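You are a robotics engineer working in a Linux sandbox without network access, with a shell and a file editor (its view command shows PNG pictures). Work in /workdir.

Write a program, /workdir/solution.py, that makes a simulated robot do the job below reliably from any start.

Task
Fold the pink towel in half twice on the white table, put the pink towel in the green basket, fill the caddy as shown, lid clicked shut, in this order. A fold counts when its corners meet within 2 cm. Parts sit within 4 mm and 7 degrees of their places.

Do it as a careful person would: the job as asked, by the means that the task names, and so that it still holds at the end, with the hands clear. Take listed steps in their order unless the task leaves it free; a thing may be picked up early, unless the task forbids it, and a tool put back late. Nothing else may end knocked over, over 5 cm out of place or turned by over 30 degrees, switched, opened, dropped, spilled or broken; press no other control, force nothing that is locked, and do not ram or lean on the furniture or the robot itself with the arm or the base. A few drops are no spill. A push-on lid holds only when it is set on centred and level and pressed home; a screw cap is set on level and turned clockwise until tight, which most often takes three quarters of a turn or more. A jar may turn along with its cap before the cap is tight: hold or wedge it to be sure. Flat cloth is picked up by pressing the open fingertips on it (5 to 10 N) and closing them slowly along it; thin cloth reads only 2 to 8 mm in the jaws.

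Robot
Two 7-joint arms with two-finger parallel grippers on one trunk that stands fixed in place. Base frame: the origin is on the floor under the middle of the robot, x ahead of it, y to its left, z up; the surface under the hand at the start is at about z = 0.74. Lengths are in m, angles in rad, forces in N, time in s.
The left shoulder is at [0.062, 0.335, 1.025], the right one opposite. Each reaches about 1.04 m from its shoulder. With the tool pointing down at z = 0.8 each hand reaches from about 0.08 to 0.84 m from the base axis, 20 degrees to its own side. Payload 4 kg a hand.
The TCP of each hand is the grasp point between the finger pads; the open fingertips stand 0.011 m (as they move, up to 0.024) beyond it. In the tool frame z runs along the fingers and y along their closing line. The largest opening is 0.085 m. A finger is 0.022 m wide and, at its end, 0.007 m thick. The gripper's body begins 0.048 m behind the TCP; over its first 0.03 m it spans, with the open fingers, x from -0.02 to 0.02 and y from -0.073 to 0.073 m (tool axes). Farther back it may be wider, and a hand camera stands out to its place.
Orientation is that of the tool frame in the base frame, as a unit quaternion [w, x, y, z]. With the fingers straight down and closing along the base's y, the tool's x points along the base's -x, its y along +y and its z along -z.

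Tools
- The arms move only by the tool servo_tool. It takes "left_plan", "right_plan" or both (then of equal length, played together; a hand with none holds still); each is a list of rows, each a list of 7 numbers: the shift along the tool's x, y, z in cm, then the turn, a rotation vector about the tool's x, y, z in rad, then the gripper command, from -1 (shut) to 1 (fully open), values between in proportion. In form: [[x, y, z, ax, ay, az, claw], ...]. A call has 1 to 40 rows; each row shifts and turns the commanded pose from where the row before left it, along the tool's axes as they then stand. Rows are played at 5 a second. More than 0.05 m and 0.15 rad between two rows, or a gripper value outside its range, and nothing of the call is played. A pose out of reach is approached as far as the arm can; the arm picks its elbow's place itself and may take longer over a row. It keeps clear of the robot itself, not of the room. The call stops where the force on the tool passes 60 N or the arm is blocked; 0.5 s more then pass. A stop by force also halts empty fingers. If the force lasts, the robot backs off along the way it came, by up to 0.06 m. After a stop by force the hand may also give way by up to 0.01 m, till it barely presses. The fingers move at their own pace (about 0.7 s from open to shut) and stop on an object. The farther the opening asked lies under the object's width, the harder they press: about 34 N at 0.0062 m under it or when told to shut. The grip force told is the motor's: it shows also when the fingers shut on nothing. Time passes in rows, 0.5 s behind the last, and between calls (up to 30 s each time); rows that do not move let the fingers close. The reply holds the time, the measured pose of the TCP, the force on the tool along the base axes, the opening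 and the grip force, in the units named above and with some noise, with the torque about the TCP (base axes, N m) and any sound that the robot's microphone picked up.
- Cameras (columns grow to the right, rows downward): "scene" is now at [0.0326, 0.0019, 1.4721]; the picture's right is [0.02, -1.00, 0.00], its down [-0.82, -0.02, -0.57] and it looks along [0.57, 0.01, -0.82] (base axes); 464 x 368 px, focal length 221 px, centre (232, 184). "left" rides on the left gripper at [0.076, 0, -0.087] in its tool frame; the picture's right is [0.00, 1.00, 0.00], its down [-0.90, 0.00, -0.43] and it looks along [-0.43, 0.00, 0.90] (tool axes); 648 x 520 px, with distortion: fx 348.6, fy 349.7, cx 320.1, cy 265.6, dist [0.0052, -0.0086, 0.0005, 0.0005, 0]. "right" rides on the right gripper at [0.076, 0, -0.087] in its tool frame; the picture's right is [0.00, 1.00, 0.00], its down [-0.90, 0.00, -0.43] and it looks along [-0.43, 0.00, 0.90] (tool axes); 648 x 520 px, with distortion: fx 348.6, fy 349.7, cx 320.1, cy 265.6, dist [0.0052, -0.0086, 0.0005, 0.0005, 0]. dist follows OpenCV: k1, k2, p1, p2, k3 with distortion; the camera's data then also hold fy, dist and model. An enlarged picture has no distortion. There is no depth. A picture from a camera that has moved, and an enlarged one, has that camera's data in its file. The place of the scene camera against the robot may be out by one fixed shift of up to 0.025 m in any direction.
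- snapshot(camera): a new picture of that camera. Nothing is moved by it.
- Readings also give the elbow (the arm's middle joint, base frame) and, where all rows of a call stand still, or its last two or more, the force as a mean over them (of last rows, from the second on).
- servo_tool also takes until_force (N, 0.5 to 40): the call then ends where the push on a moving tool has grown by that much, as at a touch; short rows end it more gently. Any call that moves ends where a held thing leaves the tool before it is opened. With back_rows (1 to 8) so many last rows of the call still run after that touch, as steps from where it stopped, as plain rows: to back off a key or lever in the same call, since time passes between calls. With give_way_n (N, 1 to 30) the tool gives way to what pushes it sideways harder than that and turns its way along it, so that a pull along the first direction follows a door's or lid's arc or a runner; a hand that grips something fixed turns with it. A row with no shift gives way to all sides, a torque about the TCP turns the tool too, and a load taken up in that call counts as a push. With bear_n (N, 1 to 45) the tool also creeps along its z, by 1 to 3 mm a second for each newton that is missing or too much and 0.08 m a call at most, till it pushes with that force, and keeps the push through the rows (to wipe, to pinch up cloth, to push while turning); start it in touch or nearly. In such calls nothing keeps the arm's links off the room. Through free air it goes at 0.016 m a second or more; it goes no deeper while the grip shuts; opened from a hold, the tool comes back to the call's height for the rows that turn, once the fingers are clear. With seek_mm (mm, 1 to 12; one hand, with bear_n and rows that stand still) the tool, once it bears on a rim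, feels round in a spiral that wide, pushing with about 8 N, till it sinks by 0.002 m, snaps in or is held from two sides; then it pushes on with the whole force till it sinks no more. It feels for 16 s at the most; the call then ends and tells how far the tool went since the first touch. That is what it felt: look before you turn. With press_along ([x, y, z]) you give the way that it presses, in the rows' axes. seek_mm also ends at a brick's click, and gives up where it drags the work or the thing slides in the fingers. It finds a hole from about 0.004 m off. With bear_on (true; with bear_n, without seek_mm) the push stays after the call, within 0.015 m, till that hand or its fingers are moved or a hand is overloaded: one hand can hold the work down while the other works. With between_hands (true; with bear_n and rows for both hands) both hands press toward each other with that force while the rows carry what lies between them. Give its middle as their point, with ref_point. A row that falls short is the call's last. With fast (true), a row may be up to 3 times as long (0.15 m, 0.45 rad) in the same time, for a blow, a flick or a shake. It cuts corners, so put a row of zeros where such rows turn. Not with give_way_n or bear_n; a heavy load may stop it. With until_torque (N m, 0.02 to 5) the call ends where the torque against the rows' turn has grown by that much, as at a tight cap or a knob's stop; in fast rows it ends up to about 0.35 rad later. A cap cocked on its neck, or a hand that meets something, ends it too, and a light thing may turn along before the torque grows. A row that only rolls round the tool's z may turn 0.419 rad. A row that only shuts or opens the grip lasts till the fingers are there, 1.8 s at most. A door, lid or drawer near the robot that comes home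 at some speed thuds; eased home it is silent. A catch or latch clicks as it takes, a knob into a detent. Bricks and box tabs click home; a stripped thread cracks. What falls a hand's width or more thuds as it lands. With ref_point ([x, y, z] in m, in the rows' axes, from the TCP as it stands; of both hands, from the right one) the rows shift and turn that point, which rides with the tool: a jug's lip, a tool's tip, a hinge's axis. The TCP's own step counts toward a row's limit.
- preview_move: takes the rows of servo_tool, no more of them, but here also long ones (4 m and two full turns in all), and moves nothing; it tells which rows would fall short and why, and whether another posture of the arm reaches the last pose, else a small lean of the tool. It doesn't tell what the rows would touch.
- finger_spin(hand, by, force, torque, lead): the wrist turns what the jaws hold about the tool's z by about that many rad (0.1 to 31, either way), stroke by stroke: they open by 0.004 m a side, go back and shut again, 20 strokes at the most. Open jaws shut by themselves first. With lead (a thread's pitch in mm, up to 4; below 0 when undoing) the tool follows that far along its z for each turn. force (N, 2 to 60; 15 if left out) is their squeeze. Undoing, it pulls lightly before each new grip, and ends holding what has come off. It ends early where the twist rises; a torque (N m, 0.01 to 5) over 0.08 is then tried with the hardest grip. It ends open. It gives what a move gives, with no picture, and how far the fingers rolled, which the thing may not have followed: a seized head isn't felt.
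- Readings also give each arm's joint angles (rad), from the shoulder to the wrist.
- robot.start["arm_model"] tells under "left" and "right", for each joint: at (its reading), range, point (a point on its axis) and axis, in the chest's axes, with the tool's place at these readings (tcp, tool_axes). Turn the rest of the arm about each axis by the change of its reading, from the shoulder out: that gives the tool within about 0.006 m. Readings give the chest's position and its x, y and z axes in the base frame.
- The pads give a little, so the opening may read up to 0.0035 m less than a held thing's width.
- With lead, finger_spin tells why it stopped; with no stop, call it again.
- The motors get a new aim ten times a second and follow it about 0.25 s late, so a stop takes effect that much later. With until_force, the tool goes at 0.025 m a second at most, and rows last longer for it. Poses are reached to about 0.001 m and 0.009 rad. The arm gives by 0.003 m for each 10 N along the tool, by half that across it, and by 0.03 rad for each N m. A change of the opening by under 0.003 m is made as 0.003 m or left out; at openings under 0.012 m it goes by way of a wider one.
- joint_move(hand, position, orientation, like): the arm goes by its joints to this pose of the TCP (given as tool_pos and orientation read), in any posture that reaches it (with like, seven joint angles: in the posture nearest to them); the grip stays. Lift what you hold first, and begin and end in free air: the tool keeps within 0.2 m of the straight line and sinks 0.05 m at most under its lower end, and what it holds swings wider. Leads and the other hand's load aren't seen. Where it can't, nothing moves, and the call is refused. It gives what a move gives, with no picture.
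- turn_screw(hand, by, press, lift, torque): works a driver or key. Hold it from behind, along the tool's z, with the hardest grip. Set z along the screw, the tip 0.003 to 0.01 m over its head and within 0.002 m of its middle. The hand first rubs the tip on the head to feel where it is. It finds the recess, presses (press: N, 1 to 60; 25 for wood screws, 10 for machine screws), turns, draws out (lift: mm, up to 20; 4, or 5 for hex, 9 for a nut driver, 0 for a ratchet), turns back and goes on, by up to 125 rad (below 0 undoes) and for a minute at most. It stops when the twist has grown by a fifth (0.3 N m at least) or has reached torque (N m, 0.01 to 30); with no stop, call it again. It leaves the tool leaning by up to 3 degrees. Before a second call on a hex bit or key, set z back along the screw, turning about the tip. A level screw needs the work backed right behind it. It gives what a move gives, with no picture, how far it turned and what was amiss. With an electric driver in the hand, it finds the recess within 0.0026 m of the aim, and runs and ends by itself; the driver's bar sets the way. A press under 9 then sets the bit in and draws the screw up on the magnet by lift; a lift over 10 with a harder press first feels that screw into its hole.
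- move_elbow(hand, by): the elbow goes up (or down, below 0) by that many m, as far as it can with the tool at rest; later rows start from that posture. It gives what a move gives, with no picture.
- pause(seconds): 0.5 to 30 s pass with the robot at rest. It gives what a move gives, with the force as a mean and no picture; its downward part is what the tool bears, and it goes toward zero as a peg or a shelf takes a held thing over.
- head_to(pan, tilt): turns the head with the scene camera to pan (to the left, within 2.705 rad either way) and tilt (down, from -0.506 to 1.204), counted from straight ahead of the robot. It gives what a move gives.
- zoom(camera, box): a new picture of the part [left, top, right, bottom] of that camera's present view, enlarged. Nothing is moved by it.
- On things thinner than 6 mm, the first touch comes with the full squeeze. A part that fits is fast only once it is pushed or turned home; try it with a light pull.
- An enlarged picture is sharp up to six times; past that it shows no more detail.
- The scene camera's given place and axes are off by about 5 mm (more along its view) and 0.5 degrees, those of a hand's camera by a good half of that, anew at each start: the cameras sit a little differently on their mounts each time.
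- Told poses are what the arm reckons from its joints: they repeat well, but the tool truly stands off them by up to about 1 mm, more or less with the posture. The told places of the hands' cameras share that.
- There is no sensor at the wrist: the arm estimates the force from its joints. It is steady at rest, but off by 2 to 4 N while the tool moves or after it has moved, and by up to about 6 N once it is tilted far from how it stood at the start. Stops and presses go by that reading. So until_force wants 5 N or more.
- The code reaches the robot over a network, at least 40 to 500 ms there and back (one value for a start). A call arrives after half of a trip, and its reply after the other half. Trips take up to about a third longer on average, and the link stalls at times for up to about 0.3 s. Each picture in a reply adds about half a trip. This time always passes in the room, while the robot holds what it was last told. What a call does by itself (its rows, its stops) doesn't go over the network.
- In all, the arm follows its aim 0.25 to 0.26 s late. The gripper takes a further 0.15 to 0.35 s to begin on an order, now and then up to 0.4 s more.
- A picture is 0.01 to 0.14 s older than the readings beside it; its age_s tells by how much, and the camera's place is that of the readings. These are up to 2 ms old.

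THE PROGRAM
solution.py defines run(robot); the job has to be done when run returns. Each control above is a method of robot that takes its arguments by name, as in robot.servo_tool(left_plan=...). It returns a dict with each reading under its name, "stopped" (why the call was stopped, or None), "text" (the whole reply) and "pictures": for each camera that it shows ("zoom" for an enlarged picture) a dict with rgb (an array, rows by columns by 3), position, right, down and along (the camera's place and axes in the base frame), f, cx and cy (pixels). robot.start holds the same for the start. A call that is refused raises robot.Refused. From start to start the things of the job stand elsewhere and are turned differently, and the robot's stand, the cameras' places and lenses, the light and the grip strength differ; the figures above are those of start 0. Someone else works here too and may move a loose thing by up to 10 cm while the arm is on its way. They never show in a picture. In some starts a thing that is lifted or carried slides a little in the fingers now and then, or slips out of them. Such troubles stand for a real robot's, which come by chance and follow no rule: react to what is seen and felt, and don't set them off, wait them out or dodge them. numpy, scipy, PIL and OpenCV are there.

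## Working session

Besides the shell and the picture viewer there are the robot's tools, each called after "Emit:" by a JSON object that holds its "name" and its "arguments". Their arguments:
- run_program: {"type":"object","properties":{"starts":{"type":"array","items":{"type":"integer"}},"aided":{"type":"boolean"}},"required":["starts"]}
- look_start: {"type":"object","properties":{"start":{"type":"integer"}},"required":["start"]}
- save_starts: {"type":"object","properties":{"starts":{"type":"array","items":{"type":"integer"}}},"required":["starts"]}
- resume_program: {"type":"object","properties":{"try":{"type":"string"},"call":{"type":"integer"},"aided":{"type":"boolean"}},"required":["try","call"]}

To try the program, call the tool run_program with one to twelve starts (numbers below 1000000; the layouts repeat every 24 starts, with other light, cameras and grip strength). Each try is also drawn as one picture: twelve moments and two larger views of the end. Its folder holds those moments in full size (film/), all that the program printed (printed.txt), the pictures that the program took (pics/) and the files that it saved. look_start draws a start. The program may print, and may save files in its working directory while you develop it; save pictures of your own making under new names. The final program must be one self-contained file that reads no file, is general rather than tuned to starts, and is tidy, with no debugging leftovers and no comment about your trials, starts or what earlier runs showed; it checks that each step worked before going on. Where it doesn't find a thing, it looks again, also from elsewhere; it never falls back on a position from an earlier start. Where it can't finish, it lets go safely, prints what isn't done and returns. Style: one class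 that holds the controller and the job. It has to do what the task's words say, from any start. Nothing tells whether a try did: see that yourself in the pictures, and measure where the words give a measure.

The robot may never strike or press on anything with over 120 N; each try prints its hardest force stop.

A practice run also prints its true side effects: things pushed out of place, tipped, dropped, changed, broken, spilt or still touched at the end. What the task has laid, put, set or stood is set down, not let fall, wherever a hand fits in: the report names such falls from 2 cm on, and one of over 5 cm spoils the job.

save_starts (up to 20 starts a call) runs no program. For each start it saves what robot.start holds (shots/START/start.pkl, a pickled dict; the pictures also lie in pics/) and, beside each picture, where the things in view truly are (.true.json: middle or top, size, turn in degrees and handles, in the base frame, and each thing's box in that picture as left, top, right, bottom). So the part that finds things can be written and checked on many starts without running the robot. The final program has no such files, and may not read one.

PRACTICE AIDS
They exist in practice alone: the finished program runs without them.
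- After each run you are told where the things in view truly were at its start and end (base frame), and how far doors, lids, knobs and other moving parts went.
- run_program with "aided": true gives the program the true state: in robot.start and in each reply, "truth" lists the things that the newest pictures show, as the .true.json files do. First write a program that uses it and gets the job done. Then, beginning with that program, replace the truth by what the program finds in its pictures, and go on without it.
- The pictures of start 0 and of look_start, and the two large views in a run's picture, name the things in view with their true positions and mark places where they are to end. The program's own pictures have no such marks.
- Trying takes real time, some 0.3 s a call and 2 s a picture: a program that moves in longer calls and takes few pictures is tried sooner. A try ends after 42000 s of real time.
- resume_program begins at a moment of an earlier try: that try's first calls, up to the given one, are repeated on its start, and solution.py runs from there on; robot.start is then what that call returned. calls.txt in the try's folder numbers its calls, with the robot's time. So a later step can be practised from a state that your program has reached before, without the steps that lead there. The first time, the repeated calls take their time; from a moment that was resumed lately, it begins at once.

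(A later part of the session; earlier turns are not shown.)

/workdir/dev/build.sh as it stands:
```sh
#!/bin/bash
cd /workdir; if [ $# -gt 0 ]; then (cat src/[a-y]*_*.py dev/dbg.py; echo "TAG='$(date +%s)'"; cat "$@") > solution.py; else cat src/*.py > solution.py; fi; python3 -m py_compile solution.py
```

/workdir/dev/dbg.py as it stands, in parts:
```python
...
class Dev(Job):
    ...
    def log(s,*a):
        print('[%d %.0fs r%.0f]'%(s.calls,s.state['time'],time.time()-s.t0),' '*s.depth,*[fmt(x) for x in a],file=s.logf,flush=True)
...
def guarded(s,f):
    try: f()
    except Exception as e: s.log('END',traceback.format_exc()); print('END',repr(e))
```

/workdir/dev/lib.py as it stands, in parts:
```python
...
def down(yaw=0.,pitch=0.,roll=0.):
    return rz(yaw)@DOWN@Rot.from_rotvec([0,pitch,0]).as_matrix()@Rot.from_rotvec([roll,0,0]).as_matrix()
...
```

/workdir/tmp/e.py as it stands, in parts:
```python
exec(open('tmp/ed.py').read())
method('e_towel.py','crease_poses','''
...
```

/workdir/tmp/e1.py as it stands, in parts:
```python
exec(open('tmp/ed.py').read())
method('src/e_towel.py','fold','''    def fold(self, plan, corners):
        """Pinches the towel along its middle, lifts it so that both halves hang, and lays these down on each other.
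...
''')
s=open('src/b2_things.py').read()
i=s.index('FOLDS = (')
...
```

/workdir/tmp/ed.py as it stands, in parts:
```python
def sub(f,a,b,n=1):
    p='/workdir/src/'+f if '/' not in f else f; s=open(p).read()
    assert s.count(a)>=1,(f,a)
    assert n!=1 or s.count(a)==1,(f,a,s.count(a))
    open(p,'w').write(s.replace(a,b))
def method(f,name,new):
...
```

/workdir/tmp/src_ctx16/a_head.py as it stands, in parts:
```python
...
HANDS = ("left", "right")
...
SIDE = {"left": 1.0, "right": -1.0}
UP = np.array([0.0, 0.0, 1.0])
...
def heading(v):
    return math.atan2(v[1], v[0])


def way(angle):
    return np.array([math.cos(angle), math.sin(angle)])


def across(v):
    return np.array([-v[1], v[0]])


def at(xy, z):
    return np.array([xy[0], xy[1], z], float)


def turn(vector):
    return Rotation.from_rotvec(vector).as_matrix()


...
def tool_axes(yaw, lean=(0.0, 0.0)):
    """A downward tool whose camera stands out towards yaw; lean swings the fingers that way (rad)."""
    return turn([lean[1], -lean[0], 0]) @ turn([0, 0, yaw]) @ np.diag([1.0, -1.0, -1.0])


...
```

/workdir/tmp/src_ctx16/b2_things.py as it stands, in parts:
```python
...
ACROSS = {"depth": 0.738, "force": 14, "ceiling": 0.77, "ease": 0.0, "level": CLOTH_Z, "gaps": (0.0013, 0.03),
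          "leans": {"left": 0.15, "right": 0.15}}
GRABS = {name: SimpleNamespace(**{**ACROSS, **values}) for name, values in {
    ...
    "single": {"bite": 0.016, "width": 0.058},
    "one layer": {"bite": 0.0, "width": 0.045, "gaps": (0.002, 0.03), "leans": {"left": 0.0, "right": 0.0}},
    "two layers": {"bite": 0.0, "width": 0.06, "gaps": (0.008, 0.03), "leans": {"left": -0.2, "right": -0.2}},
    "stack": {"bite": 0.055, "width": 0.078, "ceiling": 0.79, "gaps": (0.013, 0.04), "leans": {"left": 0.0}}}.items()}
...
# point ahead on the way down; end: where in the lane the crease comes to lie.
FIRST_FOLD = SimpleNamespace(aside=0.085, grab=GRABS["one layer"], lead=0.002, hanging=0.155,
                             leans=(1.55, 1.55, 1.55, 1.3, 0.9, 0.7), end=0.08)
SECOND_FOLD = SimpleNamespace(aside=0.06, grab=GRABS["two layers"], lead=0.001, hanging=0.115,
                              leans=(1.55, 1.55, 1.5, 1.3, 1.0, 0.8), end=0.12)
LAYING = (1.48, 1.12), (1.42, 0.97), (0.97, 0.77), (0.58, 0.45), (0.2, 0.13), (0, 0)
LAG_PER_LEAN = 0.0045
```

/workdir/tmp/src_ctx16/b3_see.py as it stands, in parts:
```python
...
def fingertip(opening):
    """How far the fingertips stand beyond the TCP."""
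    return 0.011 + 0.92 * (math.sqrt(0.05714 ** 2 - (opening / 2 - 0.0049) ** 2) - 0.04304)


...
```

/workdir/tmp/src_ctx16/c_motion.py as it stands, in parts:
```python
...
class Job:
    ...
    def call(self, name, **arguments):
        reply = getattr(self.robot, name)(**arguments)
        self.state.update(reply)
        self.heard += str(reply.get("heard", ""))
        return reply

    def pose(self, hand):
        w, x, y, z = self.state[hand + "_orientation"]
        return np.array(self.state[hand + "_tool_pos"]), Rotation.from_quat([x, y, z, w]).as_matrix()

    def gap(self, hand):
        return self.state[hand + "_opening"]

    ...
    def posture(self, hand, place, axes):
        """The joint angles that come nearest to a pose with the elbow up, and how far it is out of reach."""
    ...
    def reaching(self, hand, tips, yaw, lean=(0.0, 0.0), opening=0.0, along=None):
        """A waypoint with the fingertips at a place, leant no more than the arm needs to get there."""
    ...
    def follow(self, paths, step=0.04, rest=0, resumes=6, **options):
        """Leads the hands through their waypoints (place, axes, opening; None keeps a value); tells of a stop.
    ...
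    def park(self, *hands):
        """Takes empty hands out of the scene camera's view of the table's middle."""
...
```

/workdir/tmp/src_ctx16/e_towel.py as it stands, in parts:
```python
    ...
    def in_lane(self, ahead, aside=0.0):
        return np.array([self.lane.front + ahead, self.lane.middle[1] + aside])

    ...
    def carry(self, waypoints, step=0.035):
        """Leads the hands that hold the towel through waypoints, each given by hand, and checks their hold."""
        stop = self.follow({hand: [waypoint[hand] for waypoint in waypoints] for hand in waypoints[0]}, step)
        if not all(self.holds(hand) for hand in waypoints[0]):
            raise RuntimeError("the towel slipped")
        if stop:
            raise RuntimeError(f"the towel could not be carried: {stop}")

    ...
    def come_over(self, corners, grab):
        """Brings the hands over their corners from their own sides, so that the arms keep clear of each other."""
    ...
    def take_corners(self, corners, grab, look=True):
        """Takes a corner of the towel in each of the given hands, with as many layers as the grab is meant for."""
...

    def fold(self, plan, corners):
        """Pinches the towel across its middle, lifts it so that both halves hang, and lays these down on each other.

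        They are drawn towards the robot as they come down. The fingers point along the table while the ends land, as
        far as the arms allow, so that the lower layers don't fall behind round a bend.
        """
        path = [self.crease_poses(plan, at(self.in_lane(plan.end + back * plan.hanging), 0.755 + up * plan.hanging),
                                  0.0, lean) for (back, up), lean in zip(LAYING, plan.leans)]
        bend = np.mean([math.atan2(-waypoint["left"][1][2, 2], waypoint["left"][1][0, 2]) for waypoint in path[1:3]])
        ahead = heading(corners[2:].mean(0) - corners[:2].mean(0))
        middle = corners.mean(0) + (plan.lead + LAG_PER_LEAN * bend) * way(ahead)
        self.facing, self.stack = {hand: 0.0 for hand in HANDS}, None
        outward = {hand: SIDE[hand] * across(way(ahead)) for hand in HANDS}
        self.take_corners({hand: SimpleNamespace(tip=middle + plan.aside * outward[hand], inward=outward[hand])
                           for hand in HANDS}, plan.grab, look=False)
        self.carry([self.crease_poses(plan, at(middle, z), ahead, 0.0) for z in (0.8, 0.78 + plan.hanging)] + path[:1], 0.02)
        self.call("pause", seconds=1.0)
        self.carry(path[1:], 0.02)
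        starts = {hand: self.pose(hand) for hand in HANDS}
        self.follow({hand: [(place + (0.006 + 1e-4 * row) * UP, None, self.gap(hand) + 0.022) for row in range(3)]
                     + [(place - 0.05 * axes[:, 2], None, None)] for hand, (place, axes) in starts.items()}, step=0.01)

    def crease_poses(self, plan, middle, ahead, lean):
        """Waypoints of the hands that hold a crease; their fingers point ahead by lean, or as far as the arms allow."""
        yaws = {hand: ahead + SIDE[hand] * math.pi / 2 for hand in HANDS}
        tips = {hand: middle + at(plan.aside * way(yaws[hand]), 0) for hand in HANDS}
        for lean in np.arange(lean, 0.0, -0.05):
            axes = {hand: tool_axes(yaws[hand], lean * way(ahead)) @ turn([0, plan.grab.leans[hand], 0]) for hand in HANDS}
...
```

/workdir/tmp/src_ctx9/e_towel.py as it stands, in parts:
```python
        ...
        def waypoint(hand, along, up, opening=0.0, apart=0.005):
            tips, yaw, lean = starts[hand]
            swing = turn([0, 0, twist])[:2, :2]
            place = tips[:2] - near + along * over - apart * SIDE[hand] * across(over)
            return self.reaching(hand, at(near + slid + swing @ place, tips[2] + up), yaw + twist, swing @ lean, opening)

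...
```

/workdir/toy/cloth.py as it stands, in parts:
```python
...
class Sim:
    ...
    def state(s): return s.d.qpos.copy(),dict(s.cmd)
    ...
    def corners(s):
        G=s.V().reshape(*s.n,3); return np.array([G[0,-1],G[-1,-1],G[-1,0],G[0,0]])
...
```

```bash
cd /workdir && for s in 18 17 0 22 13 5 2; do echo "== $s"; grep "## \|mark_lane" runs/073_start$s/log.txt | grep -v "## rect" | cut -c1-200; done
```

```text
== 18
[14 32s r86]   mark_lane 0.4753 0.1385 0.4141 [0.5641 0.2949]
[45 99s r271]    mark_lane 0.4902 0.1385 0.4143 [0.5643 0.3024]
[195 473s r2826]  ## flat [0.393 0.446 0.749] [0.72 0.42 0.746] [0.704 0.162 0.743] [0.368 0.2 0.745]
[195 473s r2826]  ## parity 0
[227 576s r3287]  ## fold1 D-A [-5 -6 12] C-B [-4 -7 6] AB 254
[252 660s r3815]  ## fold2 gap 0.0852 A [45 -111 -168] A-D [16 6 -11]=17 B-C [14 10 6]=17 B-A [-2 1 -6]=2 C-D [0 -3 -23]=3 spread 18
[284 734s r4480]  ## basket gap 0.0852 A [-3 -66 -105] A-D [14 10 -12]=17 B-C [15 13 1]=20 B-A [-6 -1 -7]=6 C-D [-7 -4 -20]=8 spread 25
== 17
[14 31s r91]   mark_lane 0.477 0.08645 0.3021 [0.4521 0.277]
[116 280s r2156]  ## flat [0.282 0.408 0.745] [0.615 0.384 0.743] [0.594 0.127 0.751] [0.261 0.161 0.743]
[116 280s r2156]  ## parity 2
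[146 370s r2522]  ## fold1 D-A [-6 -8 2] C-B [-8 2 11] AB 253
[172 452s r2936]  ## fold2 gap 0.0851 A [51 -106 -171] A-D [25 13 -4]=28 B-C [15 6 5]=16 B-A [-7 -3 -4]=8 C-D [3 4 -13]=5 spread 28
[196 502s r3295]  ## basket gap 0.0851 A [-1 -51 -103] A-D [24 20 0]=31 B-C [11 1 4]=11 B-A [-4 -1 -7]=4 C-D [9 18 -11]=20 spread 31
== 0
[14 32s r87]   mark_lane 0.09116 -0.1678 0.3646 [0.5146 -0.0503]
[45 102s r295]    mark_lane 0.1823 -0.1678 0.367 [0.517 -0.0048]
[117 289s r1955]  ## flat [0.332 0.135 0.754] [0.656 0.147 0.743] [0.676 -0.111 0.746] [0.339 -0.11 0.749]
[117 289s r1955]  ## parity 2
[193 525s r3496]  ## flat [0.322 0.127 0.743] [0.644 0.159 0.743] [0.673 -0.098 0.744] [0.337 -0.119 0.747]
[193 525s r3496]  ## parity 0
[220 620s r3990]  ## fold1 D-A [-1 -8 4] C-B [-3 -4 6] AB 254
[242 693s r4392]  ## fold2 gap 0.0852 A [50 -108 -165] A-D [18 11 -2]=21 B-C [16 5 5]=17 B-A [-6 -4 -8]=7 C-D [-4 2 -15]=4 spread 24
[266 752s r4816]  ## basket gap 0.0852 A [-2 -60 -90] A-D [18 12 1]=22 B-C [12 3 16]=12 B-A [-6 -2 -7]=6 C-D [0 7 -22]=7 spread 22
[277 778s r4900]   mark_lane 0.09877 -0.1678 0.364 [0.514 -0.0465]
== 22
[14 30s r76]   mark_lane 0.1721 -0.2353 0.4238 [0.5738 -0.0279]
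[86 203s r1701]  ## flat [0.403 0.107 0.745] [0.734 0.104 0.743] [0.734 -0.156 0.748] [0.397 -0.143 0.743]
[86 203s r1701]  ## parity 2
[113 296s r2136]  ## fold1 D-A [-4 -3 5] C-B [-4 -3 11] AB 257
[135 366s r2488]  ## fold2 gap 0.0848 A [44 -110 -167] A-D [15 10 -6]=18 B-C [8 4 6]=9 B-A [-5 -8 -6]=9 C-D [2 -2 -18]=3 spread 18
[159 423s r2857]  ## basket gap 0.0852 A [-3 -66 -97] A-D [15 9 -4]=17 B-C [12 8 9]=14 B-A [-4 -5 -6]=6 C-D [-1 -4 -19]=4 spread 21
== 13
[14 34s r92]   mark_lane 0.2927 -0.1252 0.4069 [0.5569 0.0927]
[130 324s r2092]  ## flat [0.387 0.232 0.753] [0.658 0.212 0.743] [0.718 -0.026 0.748] [0.382 -0.014 0.749]
[130 324s r2092]  ## parity 2
[157 432s r2543]  ## fold1 D-A [-3 -6 3] C-B [-5 -6 11] AB 254
[175 494s r2882]  ## fold2 gap 0.0848 A [90 -48 -180] A-D [29 19 -11]=35 B-C [10 7 5]=12 B-A [-28 -18 5]=33 C-D [-9 -6 -11]=11 spread 45
[269 777s r5003]  ## flat [0.388 0.227 0.765] [0.703 0.227 0.744] [0.714 -0.031 0.747] [0.379 -0.008 0.746]
[269 777s r5003]  ## parity 0
[297 880s r5467]  ## fold1 D-A [-12 9 9] C-B [-14 15 12] AB 252
[319 955s r5948]  ## fold2 gap 0.0852 A [52 -112 -165] A-D [31 11 -3]=33 B-C [12 -10 1]=16 B-A [-4 -5 -14]=6 C-D [15 16 -18]=22 spread 33
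[343 1013s r6427]  ## basket gap 0.0852 A [-4 -70 -104] A-D [25 12 -9]=28 B-C [17 -6 0]=18 B-A [-5 -6 -10]=8 C-D [3 12 -19]=12 spread 28
== 5
[14 34s r88]   mark_lane 0.2559 -0.1321 0.29 [0.44 0.0559]
[223 666s r4740]  ## flat [0.278 0.191 0.749] [0.608 0.17 0.743] [0.594 -0.088 0.746] [0.257 -0.057 0.745]
[223 666s r4740]  ## parity 2
[261 798s r5693]  ## towel given up
== 2
[14 30s r82]   mark_lane 0.2849 -0.1465 0.3149 [0.4649 0.0849]
[129 299s r2042]  ## flat [0.299 0.219 0.748] [0.627 0.207 0.743] [0.622 -0.051 0.747] [0.286 -0.034 0.749]
[129 299s r2042]  ## parity 2
[222 572s r3890]  ## flat [0.294 0.218 0.743] [0.624 0.206 0.744] [0.612 -0.052 0.746] [0.279 -0.031 0.743]
[222 572s r3890]  ## parity 3
[285 777s r5551]  ## towel given up
```

```bash
cd /workdir && grep -h "## fold1\|## fold2\|## flat" runs/066_*/log.txt | cut -c1-170 | head -50; echo; for r in 067 068 069 070 071 072; do echo "-- $r"; grep -h "##" runs/${r}_*/log.txt | cut -c1-190 | head -14; done
```

```text
[115 280s r2253]  ## flat [0.343 0.138 0.762] [0.614 0.127 0.743] [0.679 -0.111 0.747] [0.342 -0.104 0.747]
[161 411s r3351]  ## flat [0.357 0.129 0.768] [0.673 0.109 0.743] [0.611 -0.138 0.743] [0.333 -0.105 0.744]
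[263 700s r7778]  ## flat [0.355 0.122 0.763] [0.678 0.124 0.743] [0.68 -0.134 0.743] [0.342 -0.122 0.743]
[107 269s r2276]  ## flat [0.291 0.138 0.743] [0.622 0.109 0.743] [0.604 -0.148 0.746] [0.269 -0.104 0.747]
[127 337s r2669]  ## fold1 D-A [7 -5 3] C-B [10 -4 7] AB 257
[143 376s r2946]  ## fold2 A [0.541 -0.066 0.743] (in,left) D C B [-3 29 0] [2 30 15] [-18 19 11] spread 30
[244 653s r7159]  ## flat [0.298 0.133 0.744] [0.593 0.127 0.743] [0.602 -0.131 0.743] [0.266 -0.118 0.748]
[291 786s r8575]  ## flat [0.288 0.127 0.776] [0.606 0.132 0.743] [0.609 -0.127 0.743] [0.275 -0.107 0.746]
[107 264s r2112]  ## flat [0.402 0.118 0.749] [0.728 0.108 0.743] [0.726 -0.151 0.749] [0.391 -0.125 0.747]
[127 331s r2506]  ## fold1 D-A [10 -5 1] C-B [12 -6 9] AB 254
[142 368s r2744]  ## fold2 A [0.644 -0.088 0.746] (in,left) D C B [9 33 -1] [14 37 11] [-9 27 8] spread 40
[213 588s r5453]  ## flat [0.393 0.122 0.744] [0.722 0.12 0.743] [0.724 -0.137 0.75] [0.389 -0.129 0.748]
[233 657s r6216]  ## fold1 D-A [13 -6 0] C-B [9 -4 12] AB 258
[248 695s r6729]  ## fold2 A [0.657 -0.08 0.745] (in,left) D C B [2 31 2] [0 29 16] [-22 17 10] spread 31
[105 299s r2566]  ## flat [0.269 0.29 0.743] [0.599 0.282 0.743] [0.594 0.025 0.75] [0.259 0.046 0.745]
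[125 385s r3020]  ## fold1 D-A [8 -6 -1] C-B [2 -7 12] AB 255
[141 425s r3287]  ## fold2 A [0.524 0.095 0.744] (in,left) D C B [1 31 0] [3 33 23] [-8 25 10] spread 33
[144 355s r3141]  ## flat [0.391 0.303 0.743] [0.707 0.304 0.75] [0.706 0.048 0.745] [0.375 0.097 0.743]
[194 499s r5198]  ## flat [0.386 0.318 0.755] [0.71 0.312 0.743] [0.709 0.056 0.743] [0.375 0.074 0.751]
[214 570s r5936]  ## fold1 D-A [12 -4 0] C-B [17 3 0] AB 259
[239 630s r6891]  ## fold2 A [0.626 0.112 0.747] (in,left) D C B [8 34 -3] [14 43 -4] [-7 30 7] spread 45
[314 827s r8965]  ## flat [0.391 0.317 0.746] [0.716 0.304 0.754] [0.715 0.048 0.743] [0.378 0.072 0.743]
[334 895s r9312]  ## fold1 D-A [9 -6 17] C-B [6 -11 5] AB 250
[351 936s r9572]  ## fold2 A [0.62 0.099 0.753] (in,left) D C B [-1 19 -10] [20 32 -3] [4 28 2] spread 38
[84 227s r2222]  ## flat [0.277 0.209 0.764] [0.592 0.196 0.75] [0.595 -0.059 0.746] [0.266 -0.007 0.743]
[131 370s r3511]  ## flat [0.258 0.202 0.743] [0.581 0.211 0.743] [0.594 -0.048 0.745] [0.256 -0.044 0.743]
[152 443s r4234]  ## fold1 D-A [12 -4 1] C-B [6 -7 6] AB 254
[169 487s r4798]  ## fold2 A [0.513 -0.011 0.743] (in,left) D C B [8 30 0] [19 37 15] [-4 28 11] spread 42
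[265 637s r6768]  ## flat [0.392 0.078 0.744] [0.717 0.079 0.747] [0.728 -0.179 0.746] [0.393 -0.17 0.743]
[285 701s r7452]  ## fold1 D-A [6 1 11] C-B [10 -1 10] AB 256
[300 737s r7830]  ## fold2 A [0.659 -0.108 0.746] (in,left) D C B [-5 26 -3] [-5 26 15] [-25 16 9] spread 30

-- 067
[8 264s r57]  ## flat [0.402 0.118 0.749] [0.728 0.108 0.743] [0.726 -0.151 0.749] [0.391 -0.125 0.747]
[8 264s r57]  ## rect seen-true [-10 -6] [2 1] [1 2] [-2 -21] sides [338 258 338 258]
[29 332s r436]  ## fold1 D-A [-27 -9 7] C-B [-30 -9 9] AB 256
[29 332s r436]  ## rect seen-true [0 -4] [27 5] [28 1] [-2 -8] sides [175 260 175 260]
[44 370s r815]  ## fold2 yaw 19 A [0.647 -0.072 0.743] D C B [-17 34 0] [-8 8 12] [5 7 5] C-B [-13 1] spread 38
-- 068
[8 264s r59]  ## flat [0.402 0.118 0.749] [0.728 0.108 0.743] [0.726 -0.151 0.749] [0.391 -0.125 0.747]
[8 264s r59]  ## rect seen-true [-10 -6] [2 1] [1 2] [-2 -21] sides [338 258 338 258]
[17 295s r255]  ## hang gap 0.0044 lean 0.01 A [-4 48 -152] D-A [9 -8 -2] C-B [16 -11 2] B-A [-4 -253 0]
[20 304s r398]  ## leant gap 0.004 lean 1.55 A [4 49 -151] D-A [11 -8 6] C-B [17 -9 9] B-A [-2 -254 -3]
[22 309s r486]  ## down gap 0.004 lean 0.71 A [150 49 -11] D-A [5 -8 4] C-B [0 -9 12] B-A [1 -255 0]
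[33 344s r614]  ## fold1 D-A [5 -8 4] C-B [0 -9 12] AB 255
[33 344s r614]  ## rect seen-true [6 -3] [1 5] [3 1] [3 -8] sides [175 260 175 260]
[41 364s r792]  ## hang gap 0.0084 lean 0.02 A [48 22 -109] D-A [-12 4 14] C-B [11 -17 10] B-A [3 -15 3]
-- 069
[2 225s r4]  ## fold1 D-A [0 -6 8] C-B [-7 9 12] AB 259
[10 244s r322]  ## hang gap 0.0092 ADCB [-83 10 -96] [-79 20 -84] [-86 -17 -83] [-82 4 -95] A-D 11 B-C 6 C-D 3
[14 255s r574]  ## down gap 0.0083 A [91 97 -4] A-D [13 11 -10]=17 B-C [11 6 5]=13 B-A [6 -11 -3]=13 C-D [8 -6 -18]=10 spread 19
[24 290s r753]  ## fold2 gap 0.0852 A [18 60 -169] A-D [13 11 -11]=17 B-C [9 6 4]=11 B-A [4 -11 -3]=12 C-D [8 -6 -18]=10 spread 18
-- 070
[2 345s r6]  ## fold1 D-A [5 -8 4] C-B [0 -9 12] AB 255
[10 365s r290]  ## hang gap 0.0097 ADCB [58 4 -111] [67 9 -100] [68 -46 -96] [63 -16 -108] A-D 6 B-C 2 C-D 4
[23 413s r667]  ## fold2 gap 0.0853 A [42 -99 -172] A-D [14 10 -6]=17 B-C [22 -58 0]=62 B-A [-9 -10 -3]=13 C-D [-17 58 -9]=60 spread 62
[32 434s r928]   ## pinched gap 0.0155 A [42 -23 4] A-D [21 8 -18]=22 B-C [35 -46 11]=58 B-A [-15 -18 -5]=23 C-D [-29 36 -34]=46 spread 58
[34 441s r1038]   ## carried gap 0.0145 A [43 -21 3] A-D [17 7 -19]=18 B-C [42 -34 6]=54 B-A [-12 -15 -16]=19 C-D [-37 26 -41]=45 spread 57
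[36 444s r1092]   ## down gap 0.0145 A [43 -21 4] A-D [18 7 -18]=19 B-C [43 -35 8]=55 B-A [-12 -17 -10]=21 C-D [-37 25 -36]=45 spread 58
[43 461s r1239]  ## basket gap 0.0853 A [87 -23 -151] A-D [12 13 -5]=18 B-C [59 -11 1]=60 B-A [-7 -13 -2]=15 C-D [-54 11 -8]=55 spread 66
-- 071
[2 345s r5]  ## fold1 D-A [5 -8 4] C-B [0 -9 12] AB 255
[12 371s r289]  ## leant gap 0.0084 ADCB [31 -53 -96] [43 -50 -71] [-15 -12 -111] [11 -38 -106] A-D 13 B-C 6 C-D 2
[24 415s r500]  ## fold2 gap 0.0853 A [30 -111 -172] A-D [11 -4 -7]=12 B-C [51 -54 0]=74 B-A [-7 -4 -4]=8 C-D [-47 46 -11]=66 spread 77
-- 072
[2 345s r5]  ## fold1 D-A [5 -8 4] C-B [0 -9 12] AB 255
[14 381s r184]  ## fold1 D-A [-7 -5 4] C-B [-9 -1 11] AB 254
[14 381s r184]  ## rect seen-true [-4 -4] [3 1] [-2 -5] [-11 -6] sides [261 175 261 175]
[23 412s r450]  ## hang gap 0.0107 ADCB [12 -145 -108] [16 -147 -96] [-6 -147 -98] [4 -137 -110] A-D 6 B-C 0 C-D 1
[26 418s r588]  ## leant gap 0.0084 ADCB [34 -149 -91] [37 -162 -53] [3 -147 -100] [10 -144 -98] A-D 3 B-C -2 C-D -2
[40 456s r804]  ## fold2 gap 0.0853 A [44 -114 -169] A-D [16 9 -5]=18 B-C [9 3 5]=9 B-A [-5 5 -5]=7 C-D [2 11 -15]=11 spread 18
```

```bash
cd /workdir && cp -r src tmp/src_ctx18
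python3 - <<'E'
exec(open('tmp/ed.py').read())
method('src/e_towel.py','fold','''    def fold(self, plan, corners):
        """Pinches the towel across its middle, lifts it so that both halves hang, and lays these down on each other.

        They are drawn towards the robot as they come down. The fingers point along the table while the ends land, as
        far as the arms allow, so that the lower layers don't fall behind round a bend. Each hand leans towards its
        shoulder, so that its wrist bends in the plane of its arm.
        """
        grab = SimpleNamespace(**vars(plan.grab))
        grab.leans = {hand: np.clip(SIDE[hand] * heading(self.in_lane(plan.end + plan.hanging, SIDE[hand] * plan.aside)
                                                         - self.shoulder[hand][:2]), -plan.splay, 0) for hand in HANDS}
        path = [self.crease_poses(plan, grab, at(self.in_lane(plan.end + back * plan.hanging), 0.755 + up * plan.hanging),
                                  0.0, lean) for (back, up), lean in zip(LAYING, plan.leans)]
        bend = np.mean([math.atan2(-waypoint["left"][1][2, 2], waypoint["left"][1][0, 2]) for waypoint in path[1:3]])
        ahead = heading(corners[2:].mean(0) - corners[:2].mean(0))
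        middle = corners.mean(0) + (plan.lead + LAG_PER_LEAN * bend) * way(ahead)
        self.facing, self.stack = {hand: 0.0 for hand in HANDS}, None
        outward = {hand: SIDE[hand] * across(way(ahead)) for hand in HANDS}
        self.take_corners({hand: SimpleNamespace(tip=middle + plan.aside * outward[hand], inward=outward[hand])
                           for hand in HANDS}, grab, look=False)
        self.carry([self.crease_poses(plan, grab, at(middle, z), ahead, 0.0) for z in (0.8, 0.78 + plan.hanging)]
                   + path[:1], 0.02)
        self.call("pause", seconds=1.0)
        self.carry(path[1:], 0.02)
        starts = {hand: self.pose(hand) for hand in HANDS}
        self.follow({hand: [(place + (0.006 + 1e-4 * row) * UP, None, self.gap(hand) + 0.022) for row in range(3)]
                     + [(place - 0.05 * axes[:, 2], None, None)] for hand, (place, axes) in starts.items()}, step=0.01)
''')
method('src/e_towel.py','crease_poses','''    def crease_poses(self, plan, grab, middle, ahead, lean):
        """Waypoints of the hands that hold a crease; their fingers point ahead by lean, or as far as the arms allow."""
        yaws = {hand: ahead + SIDE[hand] * math.pi / 2 for hand in HANDS}
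        tips = {hand: middle + at(plan.aside * way(yaws[hand]), 0) for hand in HANDS}
        for lean in np.arange(lean, 0.0, -0.05):
            axes = {hand: tool_axes(yaws[hand], lean * way(ahead)) @ turn([0, grab.leans[hand], 0]) for hand in HANDS}
            poses = {hand: (tips[hand] - fingertip(grab.shut) * axes[hand][:, 2], axes[hand], grab.shut) for hand in HANDS}
            if max(self.posture(hand, *poses[hand][:2])[1] for hand in HANDS) <= 0:
                return poses
        return {hand: self.reaching(hand, tips[hand], yaw, grab.leans[hand] * way(yaw), grab.shut, way(yaw))
                for hand, yaw in yaws.items()}
''')
sub('src/b2_things.py','"leans": {"left": 0.15, "right": 0.15}}','"leans": {"left": 0.15, "right": 0.15}, "shut": 0.0}')
sub('src/b2_things.py','''"gaps": (0.002, 0.03), "leans": {"left": 0.0, "right": 0.0}},''','''"gaps": (0.002, 0.03)},''')
sub('src/b2_things.py','''"gaps": (0.008, 0.03), "leans": {"left": -0.2, "right": -0.2}},''','''"gaps": (0.008, 0.03)},''')
sub('src/b2_things.py','lead=0.002, hanging=0.155,','lead=0.002, hanging=0.155, splay=0.4,')
sub('src/b2_things.py','lead=0.001, hanging=0.115,','lead=0.001, hanging=0.115, splay=0.4,')
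E
cat > dev/k1.py <<'E'
LANES={19:(.35,.059),2:(.3149,.0849),0:(.367,-.0048),5:(.29,.0559),17:(.3021,.277),18:(.4143,.3024),22:(.4238,-.0279),23:(.29,.155)}
def run(robot):
    s=Dev(robot); n=int(os.getcwd().split('start')[-1]) if 'start' in os.getcwd() else s.layout
    f,y=LANES[s.layout]; s.lane=SimpleNamespace(left=y+.2,right=y-.2,front=f,middle=np.array([f+.15,y]))
    def show(tag,stop):
        s.log('##',tag,'STOP '+stop[:40] if stop else '',*['%s q3 %.2f q5 %.2f q6 %.2f q7 %.2f elb %.2f %.2f'%(h[0],*np.array(s.state[h+'_joint angles'])[[2,4,5,6]],*s.state[h+'_elbow'][1:]) for h in HANDS])
    def dry(plan,splay,fixed=None):
        plan=SimpleNamespace(**{**vars(plan),'splay':splay}); grab=SimpleNamespace(**vars(plan.grab))
        grab.leans={hand:np.clip(SIDE[hand]*heading(s.in_lane(plan.end+plan.hanging,SIDE[hand]*plan.aside)-s.shoulder[hand][:2]),-plan.splay,0) for hand in HANDS}
        if fixed: grab.leans={h:fixed for h in HANDS}
        s.log('## VARIANT',plan.aside,grab.leans)
        path=[s.crease_poses(plan,grab,at(s.in_lane(plan.end+back*plan.hanging),max(0.755+up*plan.hanging,0.83)),0.0,lean) for (back,up),lean in zip(LAYING,plan.leans)]
        s.log('## leans',*[round(math.atan2(w['left'][1][0,2],-w['left'][1][2,2]),2) for w in path])
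        middle=s.in_lane(0.16); s.park(*HANDS)
        s.come_over({h:SimpleNamespace(tip=middle+plan.aside*np.array([0,SIDE[h]]),inward=np.array([0,SIDE[h]])) for h in HANDS},grab)
        go=lambda ws:s.follow({h:[w[h] for w in ws] for h in HANDS},0.02)
        show('up',go([s.crease_poses(plan,grab,at(middle,z),0,0.0) for z in (0.86,0.78+plan.hanging)]))
        show('leant',go(path[:1])); show('mid',go(path[1:4])); show('end',go(path[4:]))
        s.follow({h:[(s.pose(h)[0]+[0,0.04*SIDE[h],0.05],None,None)] for h in HANDS})
    def all_():
        dry(FIRST_FOLD,0.4); dry(FIRST_FOLD,0.25); dry(SECOND_FOLD,0.4); dry(SECOND_FOLD,0.4,-0.2)
    guarded(s,all_)
E
dev/build.sh dev/k1.py && python3 tmp/names.py; grep mark_lane runs/073_start19/log.txt
```

```text
undefined set()
unknown attrs set()
unused {'on_plane', 'TAG'} {'snap', 'work'}
[14 31s r86]   mark_lane 0.2568 -0.1566 0.3443 [0.4943 0.0568]
```

```bash
cd /workdir && sed -i 's/LANES\[s.layout\]/LANES[n]/' dev/k1.py && dev/build.sh dev/k1.py
```

```text
(no output)
```

Emit:
{"name": "run_program", "arguments": {"starts": [19,2,0,5,17,18,22,23], "aided": true}}

```text
start 19: the program ran to its end; ended at 175 s after 49 calls; force stops 0; side effects: none; picture: runs/074_start19/film.png
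truly, at the start (base frame, m): pink towel middle [0.47, 0.057, 0.757], its own corners [[0.499, 0.067, 0.743], [0.405, 0.148, 0.744], [0.394, -0.081, 0.743], [0.578, -0.05, 0.752]], 44% lying open; white table top [0.73, -0.26, 0.74], turned -90.0 degrees; green basket top [0.451, 0.39, 0.744], turned -89.0 degrees; wash caddy middle [0.629, 0.034, 0.758], turned -96.0 degrees; blue soap dish middle [0.436, -0.233, 0.754], turned -103.0 degrees; yellow soap middle [0.412, -0.343, 0.757], turned -103.0 degrees; red tooth mug middle [0.645, -0.253, 0.788], turned -41.0 degrees; toothpaste tube middle [0.491, -0.387, 0.806], turned -52.0 degrees; wooden comb middle [0.556, -0.377, 0.819], turned -103.0 degrees; orange toothbrush middle [0.606, -0.403, 0.833], turned -103.0 degrees; soap dish lid middle [0.533, -0.273, 0.755], turned 32.0 degrees; grey toiletries tray middle [0.517, -0.307, 0.762], turned -103.0 degrees; green basket middle [0.451, 0.39, 0.76], turned -89.0 degrees
truly, at the end (base frame, m): pink towel middle [0.47, 0.057, 0.757], its own corners [[0.499, 0.067, 0.743], [0.405, 0.148, 0.744], [0.394, -0.081, 0.743], [0.578, -0.05, 0.752]], 44% lying open; white table top [0.73, -0.26, 0.74], turned -90.0 degrees; green basket top [0.451, 0.39, 0.744], turned -89.0 degrees; wash caddy middle [0.629, 0.034, 0.758], turned -96.0 degrees; blue soap dish middle [0.436, -0.233, 0.754], turned -103.0 degrees; yellow soap middle [0.412, -0.343, 0.757], turned -103.0 degrees; red tooth mug middle [0.645, -0.253, 0.788], turned -41.0 degrees; orange toothbrush middle [0.606, -0.403, 0.833], turned -103.0 degrees; soap dish lid middle [0.533, -0.273, 0.755], turned 32.0 degrees; green basket middle [0.451, 0.39, 0.76], turned -89.0 degrees; grey toiletries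 tray middle [0.517, -0.307, 0.762], turned -103.0 degrees; wash caddy leaflet middle [0.843, -0.02, 0.873], turned -83.0 degrees

start 2: the program ran to its end; ended at 185 s after 57 calls; force stops 0; side effects: none; picture: runs/074_start2/film.png
truly, at the start (base frame, m): pink towel middle [0.428, 0.13, 0.759], its own corners [[0.46, 0.133, 0.743], [0.369, 0.223, 0.746], [0.366, -0.005, 0.743], [0.529, 0.11, 0.754]], 36% lying open; white table top [0.68, -0.21, 0.74], turned -90.0 degrees; green basket top [0.424, 0.423, 0.744], turned -99.0 degrees; wash caddy middle [0.575, 0.121, 0.758], turned 108.0 degrees; blue soap dish middle [0.354, -0.225, 0.754], turned -86.0 degrees; yellow soap middle [0.362, -0.337, 0.757], turned -86.0 degrees; red tooth mug middle [0.557, -0.218, 0.788], turned -50.0 degrees; toothpaste tube middle [0.573, -0.073, 0.802], turned 82.0 degrees; wooden comb middle [0.51, -0.33, 0.819], turned -86.0 degrees; orange toothbrush middle [0.565, -0.341, 0.833], turned -86.0 degrees; soap dish lid middle [0.45, -0.239, 0.755], turned -166.0 degrees; grey toiletries tray middle [0.453, -0.273, 0.762], turned -86.0 degrees; green basket middle [0.424, 0.423, 0.76], turned -99.0 degrees
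truly, at the end (base frame, m): pink towel middle [0.428, 0.13, 0.759], its own corners [[0.46, 0.133, 0.743], [0.369, 0.223, 0.746], [0.366, -0.005, 0.743], [0.529, 0.11, 0.754]], 36% lying open; white table top [0.68, -0.21, 0.74], turned -90.0 degrees; green basket top [0.424, 0.423, 0.744], turned -99.0 degrees; wash caddy middle [0.575, 0.121, 0.758], turned 108.0 degrees; blue soap dish middle [0.354, -0.225, 0.754], turned -86.0 degrees; yellow soap middle [0.362, -0.337, 0.757], turned -86.0 degrees; red tooth mug middle [0.557, -0.218, 0.788], turned -50.0 degrees; toothpaste tube middle [0.573, -0.073, 0.802], turned 82.0 degrees; soap dish lid middle [0.45, -0.239, 0.755], turned -166.0 degrees; green basket middle [0.424, 0.423, 0.76], turned -99.0 degrees; grey toiletries tray middle [0.453, -0.273, 0.762], turned -86.0 degrees; wash caddy leaflet middle [0.867, 0.036, 0.873], turned -94.0 degrees

start 0: the program ran to its end; ended at 174 s after 44 calls; force stops 0; side effects: none; picture: runs/074_start0/film.png
truly, at the start (base frame, m): pink towel middle [0.487, -0.048, 0.757], its own corners [[0.515, -0.036, 0.743], [0.418, 0.044, 0.744], [0.443, -0.177, 0.743], [0.621, -0.115, 0.744]], 42% lying open; white table top [0.73, -0.31, 0.74], turned -90.0 degrees; green basket top [0.473, 0.22, 0.744], turned -94.0 degrees; wash caddy middle [0.661, -0.01, 0.758], turned -83.0 degrees; blue soap dish middle [0.439, -0.246, 0.754], turned -102.0 degrees; yellow soap middle [0.416, -0.356, 0.757], turned -102.0 degrees; red tooth mug middle [0.657, -0.263, 0.788], turned 134.0 degrees; toothpaste tube middle [0.496, -0.453, 0.802], turned -17.0 degrees; wooden comb middle [0.559, -0.389, 0.819], turned -102.0 degrees; orange toothbrush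 middle [0.61, -0.415, 0.833], turned -102.0 degrees; soap dish lid middle [0.532, -0.256, 0.755], turned -96.0 degrees; grey toiletries tray middle [0.521, -0.319, 0.762], turned -102.0 degrees; green basket middle [0.473, 0.22, 0.76], turned -94.0 degrees; wash caddy leaflet middle [0.867, -0.018, 0.873], turned -95.0 degrees
truly, at the end (base frame, m): pink towel middle [0.487, -0.048, 0.757], its own corners [[0.515, -0.036, 0.743], [0.418, 0.044, 0.744], [0.443, -0.177, 0.743], [0.62, -0.115, 0.744]], 42% lying open; white table top [0.73, -0.31, 0.74], turned -90.0 degrees; green basket top [0.473, 0.22, 0.744], turned -94.0 degrees; wash caddy middle [0.661, -0.01, 0.758], turned -83.0 degrees; blue soap dish middle [0.439, -0.246, 0.754], turned -102.0 degrees; yellow soap middle [0.416, -0.356, 0.757], turned -102.0 degrees; red tooth mug middle [0.657, -0.263, 0.788], turned 134.0 degrees; wooden comb middle [0.559, -0.389, 0.819], turned -102.0 degrees; orange toothbrush middle [0.61, -0.415, 0.833], turned -102.0 degrees; soap dish lid middle [0.532, -0.256, 0.755], turned -96.0 degrees; green basket middle [0.473, 0.22, 0.76], turned -94.0 degrees; grey toiletries tray middle [0.521, -0.319, 0.762], turned -102.0 degrees; wash caddy leaflet middle [0.867, -0.018, 0.873], turned -95.0 degrees

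start 5: the program ran to its end; ended at 190 s after 57 calls; force stops 0; side effects: none; picture: runs/074_start5/film.png
truly, at the start (base frame, m): pink towel middle [0.417, -0.001, 0.76], its own corners [[0.45, 0.016, 0.743], [0.338, 0.068, 0.746], [0.362, -0.144, 0.743], [0.491, -0.063, 0.797]], 41% lying open; white table top [0.63, -0.26, 0.74], turned -90.0 degrees; green basket top [0.392, 0.378, 0.744], turned -89.0 degrees; wash caddy middle [0.557, 0.036, 0.758], turned -97.0 degrees; blue soap dish middle [0.344, -0.21, 0.754], turned -101.0 degrees; yellow soap middle [0.322, -0.321, 0.757], turned -101.0 degrees; red tooth mug middle [0.526, -0.246, 0.788], turned -101.0 degrees; toothpaste tube middle [0.421, -0.308, 0.806], turned -86.0 degrees; wooden comb middle [0.468, -0.351, 0.819], turned -101.0 degrees; orange toothbrush middle [0.518, -0.377, 0.833], turned -101.0 degrees; soap dish lid middle [0.433, -0.227, 0.755], turned -101.0 degrees; grey toiletries tray middle [0.427, -0.282, 0.762], turned -101.0 degrees; wash caddy leaflet middle [0.733, 0.007, 0.873], turned -92.0 degrees; green basket middle [0.392, 0.378, 0.76], turned -89.0 degrees
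truly, at the end (base frame, m): pink towel middle [0.417, -0.001, 0.76], its own corners [[0.45, 0.016, 0.743], [0.338, 0.068, 0.746], [0.362, -0.144, 0.743], [0.491, -0.063, 0.797]], 41% lying open; white table top [0.63, -0.26, 0.74], turned -90.0 degrees; green basket top [0.392, 0.378, 0.744], turned -89.0 degrees; wash caddy middle [0.557, 0.036, 0.758], turned -97.0 degrees; blue soap dish middle [0.344, -0.21, 0.754], turned -101.0 degrees; yellow soap middle [0.322, -0.321, 0.757], turned -101.0 degrees; red tooth mug middle [0.526, -0.246, 0.788], turned -101.0 degrees; toothpaste tube middle [0.421, -0.308, 0.806], turned -86.0 degrees; soap dish lid middle [0.433, -0.227, 0.755], turned -101.0 degrees; green basket middle [0.392, 0.378, 0.76], turned -89.0 degrees; grey toiletries tray middle [0.427, -0.282, 0.762], turned -101.0 degrees; wash caddy leaflet middle [0.733, 0.007, 0.873], turned -92.0 degrees

start 17: the program ran to its end; ended at 157 s after 47 calls; force stops 0; side effects: none; picture: runs/074_start17/film.png
truly, at the start (base frame, m): pink towel middle [0.439, 0.3, 0.766], its own corners [[0.467, 0.307, 0.743], [0.375, 0.383, 0.743], [0.346, 0.163, 0.743], [0.566, 0.212, 0.771]], 44% lying open; white table top [0.68, -0.01, 0.74], turned -90.0 degrees; green basket top [0.41, 0.602, 0.744], turned -91.0 degrees; wash caddy middle [0.53, 0.271, 0.758], turned 7.0 degrees; blue soap dish middle [0.379, 0.006, 0.754], turned -85.0 degrees; yellow soap middle [0.389, -0.107, 0.757], turned -85.0 degrees; red tooth mug middle [0.598, -0.033, 0.788], turned 126.0 degrees; toothpaste tube middle [0.469, 0.131, 0.802], turned -131.0 degrees; wooden comb middle [0.537, -0.096, 0.819], turned -85.0 degrees; orange toothbrush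 middle [0.592, -0.107, 0.833], turned -85.0 degrees; soap dish lid middle [0.469, 0.013, 0.755], turned -85.0 degrees; green basket middle [0.41, 0.602, 0.76], turned -91.0 degrees; grey toiletries tray middle [0.479, -0.041, 0.762], turned -85.0 degrees
truly, at the end (base frame, m): pink towel middle [0.439, 0.3, 0.766], its own corners [[0.467, 0.307, 0.743], [0.375, 0.383, 0.743], [0.346, 0.163, 0.743], [0.566, 0.212, 0.771]], 44% lying open; white table top [0.68, -0.01, 0.74], turned -90.0 degrees; green basket top [0.41, 0.602, 0.744], turned -91.0 degrees; wash caddy middle [0.53, 0.271, 0.758], turned 7.0 degrees; red tooth mug middle [0.598, -0.033, 0.788], turned 126.0 degrees; toothpaste tube middle [0.469, 0.131, 0.802], turned -131.0 degrees; wooden comb middle [0.537, -0.096, 0.819], turned -85.0 degrees; orange toothbrush middle [0.592, -0.107, 0.833], turned -85.0 degrees; green basket middle [0.41, 0.602, 0.76], turned -91.0 degrees; grey toiletries tray middle [0.479, -0.041, 0.762], turned -85.0 degrees; wash caddy leaflet middle [0.772, 0.226, 0.873], turned -89.0 degrees

start 18: the program ran to its end; ended at 184 s after 47 calls; force stops 0; side effects: none; picture: runs/074_start18/film.png
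truly, at the start (base frame, m): pink towel middle [0.543, 0.298, 0.765], its own corners [[0.577, 0.303, 0.743], [0.478, 0.378, 0.746], [0.502, 0.167, 0.743], [0.661, 0.222, 0.787]], 36% lying open; white table top [0.78, -0.01, 0.74], turned -90.0 degrees; green basket top [0.526, 0.603, 0.744], turned -88.0 degrees; wash caddy middle [0.624, 0.263, 0.758], turned -139.0 degrees; blue soap dish middle [0.459, 0.071, 0.754], turned -90.0 degrees; yellow soap middle [0.459, -0.042, 0.757], turned -90.0 degrees; red tooth mug middle [0.675, 0.056, 0.788], turned 46.0 degrees; toothpaste tube middle [0.522, -0.077, 0.806], turned 20.0 degrees; wooden comb middle [0.607, -0.044, 0.819], turned -90.0 degrees; orange toothbrush middle [0.661, -0.059, 0.833], turned -90.0 degrees; soap dish lid middle [0.549, 0.071, 0.755], turned -90.0 degrees; green basket middle [0.526, 0.603, 0.76], turned -88.0 degrees; grey toiletries tray middle [0.554, 0.016, 0.762], turned -90.0 degrees
truly, at the end (base frame, m): pink towel middle [0.532, 0.296, 0.764], its own corners [[0.577, 0.303, 0.743], [0.478, 0.379, 0.744], [0.486, 0.162, 0.754], [0.582, 0.184, 0.781]], 33% lying open; white table top [0.78, -0.01, 0.74], turned -90.0 degrees; green basket top [0.526, 0.603, 0.744], turned -88.0 degrees; wash caddy middle [0.624, 0.263, 0.758], turned -139.0 degrees; blue soap dish middle [0.459, 0.071, 0.754], turned -90.0 degrees; yellow soap middle [0.459, -0.042, 0.757], turned -90.0 degrees; red tooth mug middle [0.675, 0.056, 0.788], turned 46.0 degrees; toothpaste tube middle [0.522, -0.077, 0.806], turned 20.0 degrees; wooden comb middle [0.607, -0.044, 0.819], turned -90.0 degrees; orange toothbrush middle [0.661, -0.059, 0.833], turned -90.0 degrees; soap dish lid middle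 [0.549, 0.071, 0.755], turned -90.0 degrees; grey toiletries tray middle [0.554, 0.016, 0.762], turned -90.0 degrees; green basket middle [0.526, 0.603, 0.76], turned -88.0 degrees; wash caddy leaflet middle [0.865, 0.29, 0.873], turned -91.0 degrees

start 22: the program ran to its end; ended at 155 s after 43 calls; force stops 0; side effects: none; picture: runs/074_start22/film.png
truly, at the start (base frame, m): pink towel middle [0.535, -0.004, 0.758], its own corners [[0.581, 0.002, 0.743], [0.486, 0.101, 0.748], [0.425, -0.138, 0.743], [0.638, -0.078, 0.785]], 44% lying open; white table top [0.78, -0.31, 0.74], turned -90.0 degrees; green basket top [0.53, 0.296, 0.744], turned -88.0 degrees; wash caddy middle [0.66, -0.008, 0.758], turned 106.0 degrees; blue soap dish middle [0.479, -0.304, 0.754], turned -92.0 degrees; yellow soap middle [0.476, -0.417, 0.757], turned -92.0 degrees; red tooth mug middle [0.691, -0.344, 0.788], turned 68.0 degrees; toothpaste tube middle [0.543, -0.452, 0.806], turned -146.0 degrees; wooden comb middle [0.624, -0.423, 0.819], turned -92.0 degrees; orange toothbrush middle [0.678, -0.44, 0.833], turned -92.0 degrees; soap dish lid middle [0.585, -0.308, 0.755], turned 165.0 degrees; grey toiletries tray middle [0.573, -0.362, 0.762], turned -92.0 degrees; green basket middle [0.53, 0.296, 0.76], turned -88.0 degrees
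truly, at the end (base frame, m): pink towel middle [0.533, -0.002, 0.757], its own corners [[0.569, 0.01, 0.743], [0.485, 0.102, 0.743], [0.425, -0.138, 0.743], [0.637, -0.075, 0.787]], 46% lying open; white table top [0.78, -0.31, 0.74], turned -90.0 degrees; green basket top [0.53, 0.296, 0.744], turned -88.0 degrees; wash caddy middle [0.66, -0.008, 0.758], turned 106.0 degrees; blue soap dish middle [0.479, -0.304, 0.754], turned -92.0 degrees; yellow soap middle [0.476, -0.417, 0.757], turned -92.0 degrees; red tooth mug middle [0.691, -0.344, 0.788], turned 68.0 degrees; orange toothbrush middle [0.678, -0.44, 0.833], turned -92.0 degrees; soap dish lid middle [0.585, -0.308, 0.755], turned 165.0 degrees; green basket middle [0.53, 0.296, 0.76], turned -88.0 degrees; grey toiletries tray middle [0.573, -0.362, 0.762], turned -92.0 degrees; wash caddy leaflet middle [0.93, -0.075, 0.873], turned -98.0 degrees

start 23: the program ran to its end; ended at 166 s after 52 calls; force stops 0; side effects: none; picture: runs/074_start23/film.png
truly, at the start (base frame, m): pink towel middle [0.42, 0.147, 0.766], its own corners [[0.458, 0.153, 0.743], [0.354, 0.229, 0.746], [0.383, 0.005, 0.745], [0.547, 0.114, 0.799]], 35% lying open; white table top [0.63, -0.16, 0.74], turned -90.0 degrees; green basket top [0.386, 0.478, 0.744], turned -90.0 degrees; wash caddy middle [0.5, 0.143, 0.758], turned -109.0 degrees; blue soap dish middle [0.322, -0.098, 0.754], turned -85.0 degrees; yellow soap middle [0.332, -0.21, 0.757], turned -85.0 degrees; red tooth mug middle [0.51, -0.061, 0.788], turned -149.0 degrees; toothpaste tube middle [0.412, -0.205, 0.806], turned -85.0 degrees; wooden comb middle [0.48, -0.199, 0.819], turned -85.0 degrees; orange toothbrush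 middle [0.536, -0.209, 0.833], turned -85.0 degrees; soap dish lid middle [0.412, -0.09, 0.755], turned -85.0 degrees; grey toiletries tray middle [0.422, -0.144, 0.762], turned -85.0 degrees; green basket middle [0.386, 0.478, 0.76], turned -90.0 degrees; wash caddy leaflet middle [0.81, 0.07, 0.873], turned -73.0 degrees
truly, at the end (base frame, m): pink towel middle [0.42, 0.147, 0.766], its own corners [[0.458, 0.153, 0.743], [0.354, 0.229, 0.746], [0.383, 0.005, 0.745], [0.547, 0.114, 0.799]], 35% lying open; white table top [0.63, -0.16, 0.74], turned -90.0 degrees; green basket top [0.386, 0.478, 0.744], turned -90.0 degrees; wash caddy middle [0.5, 0.143, 0.758], turned -109.0 degrees; blue soap dish middle [0.322, -0.098, 0.754], turned -85.0 degrees; yellow soap middle [0.332, -0.21, 0.757], turned -85.0 degrees; red tooth mug middle [0.51, -0.061, 0.788], turned -149.0 degrees; toothpaste tube middle [0.412, -0.205, 0.806], turned -85.0 degrees; wooden comb middle [0.48, -0.199, 0.819], turned -85.0 degrees; soap dish lid middle [0.412, -0.09, 0.755], turned -85.0 degrees; grey toiletries tray middle [0.422, -0.144, 0.762], turned -85.0 degrees; green basket middle [0.386, 0.478, 0.76], turned -90.0 degrees; wash caddy leaflet middle [0.81, 0.07, 0.873], turned -73.0 degrees
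```

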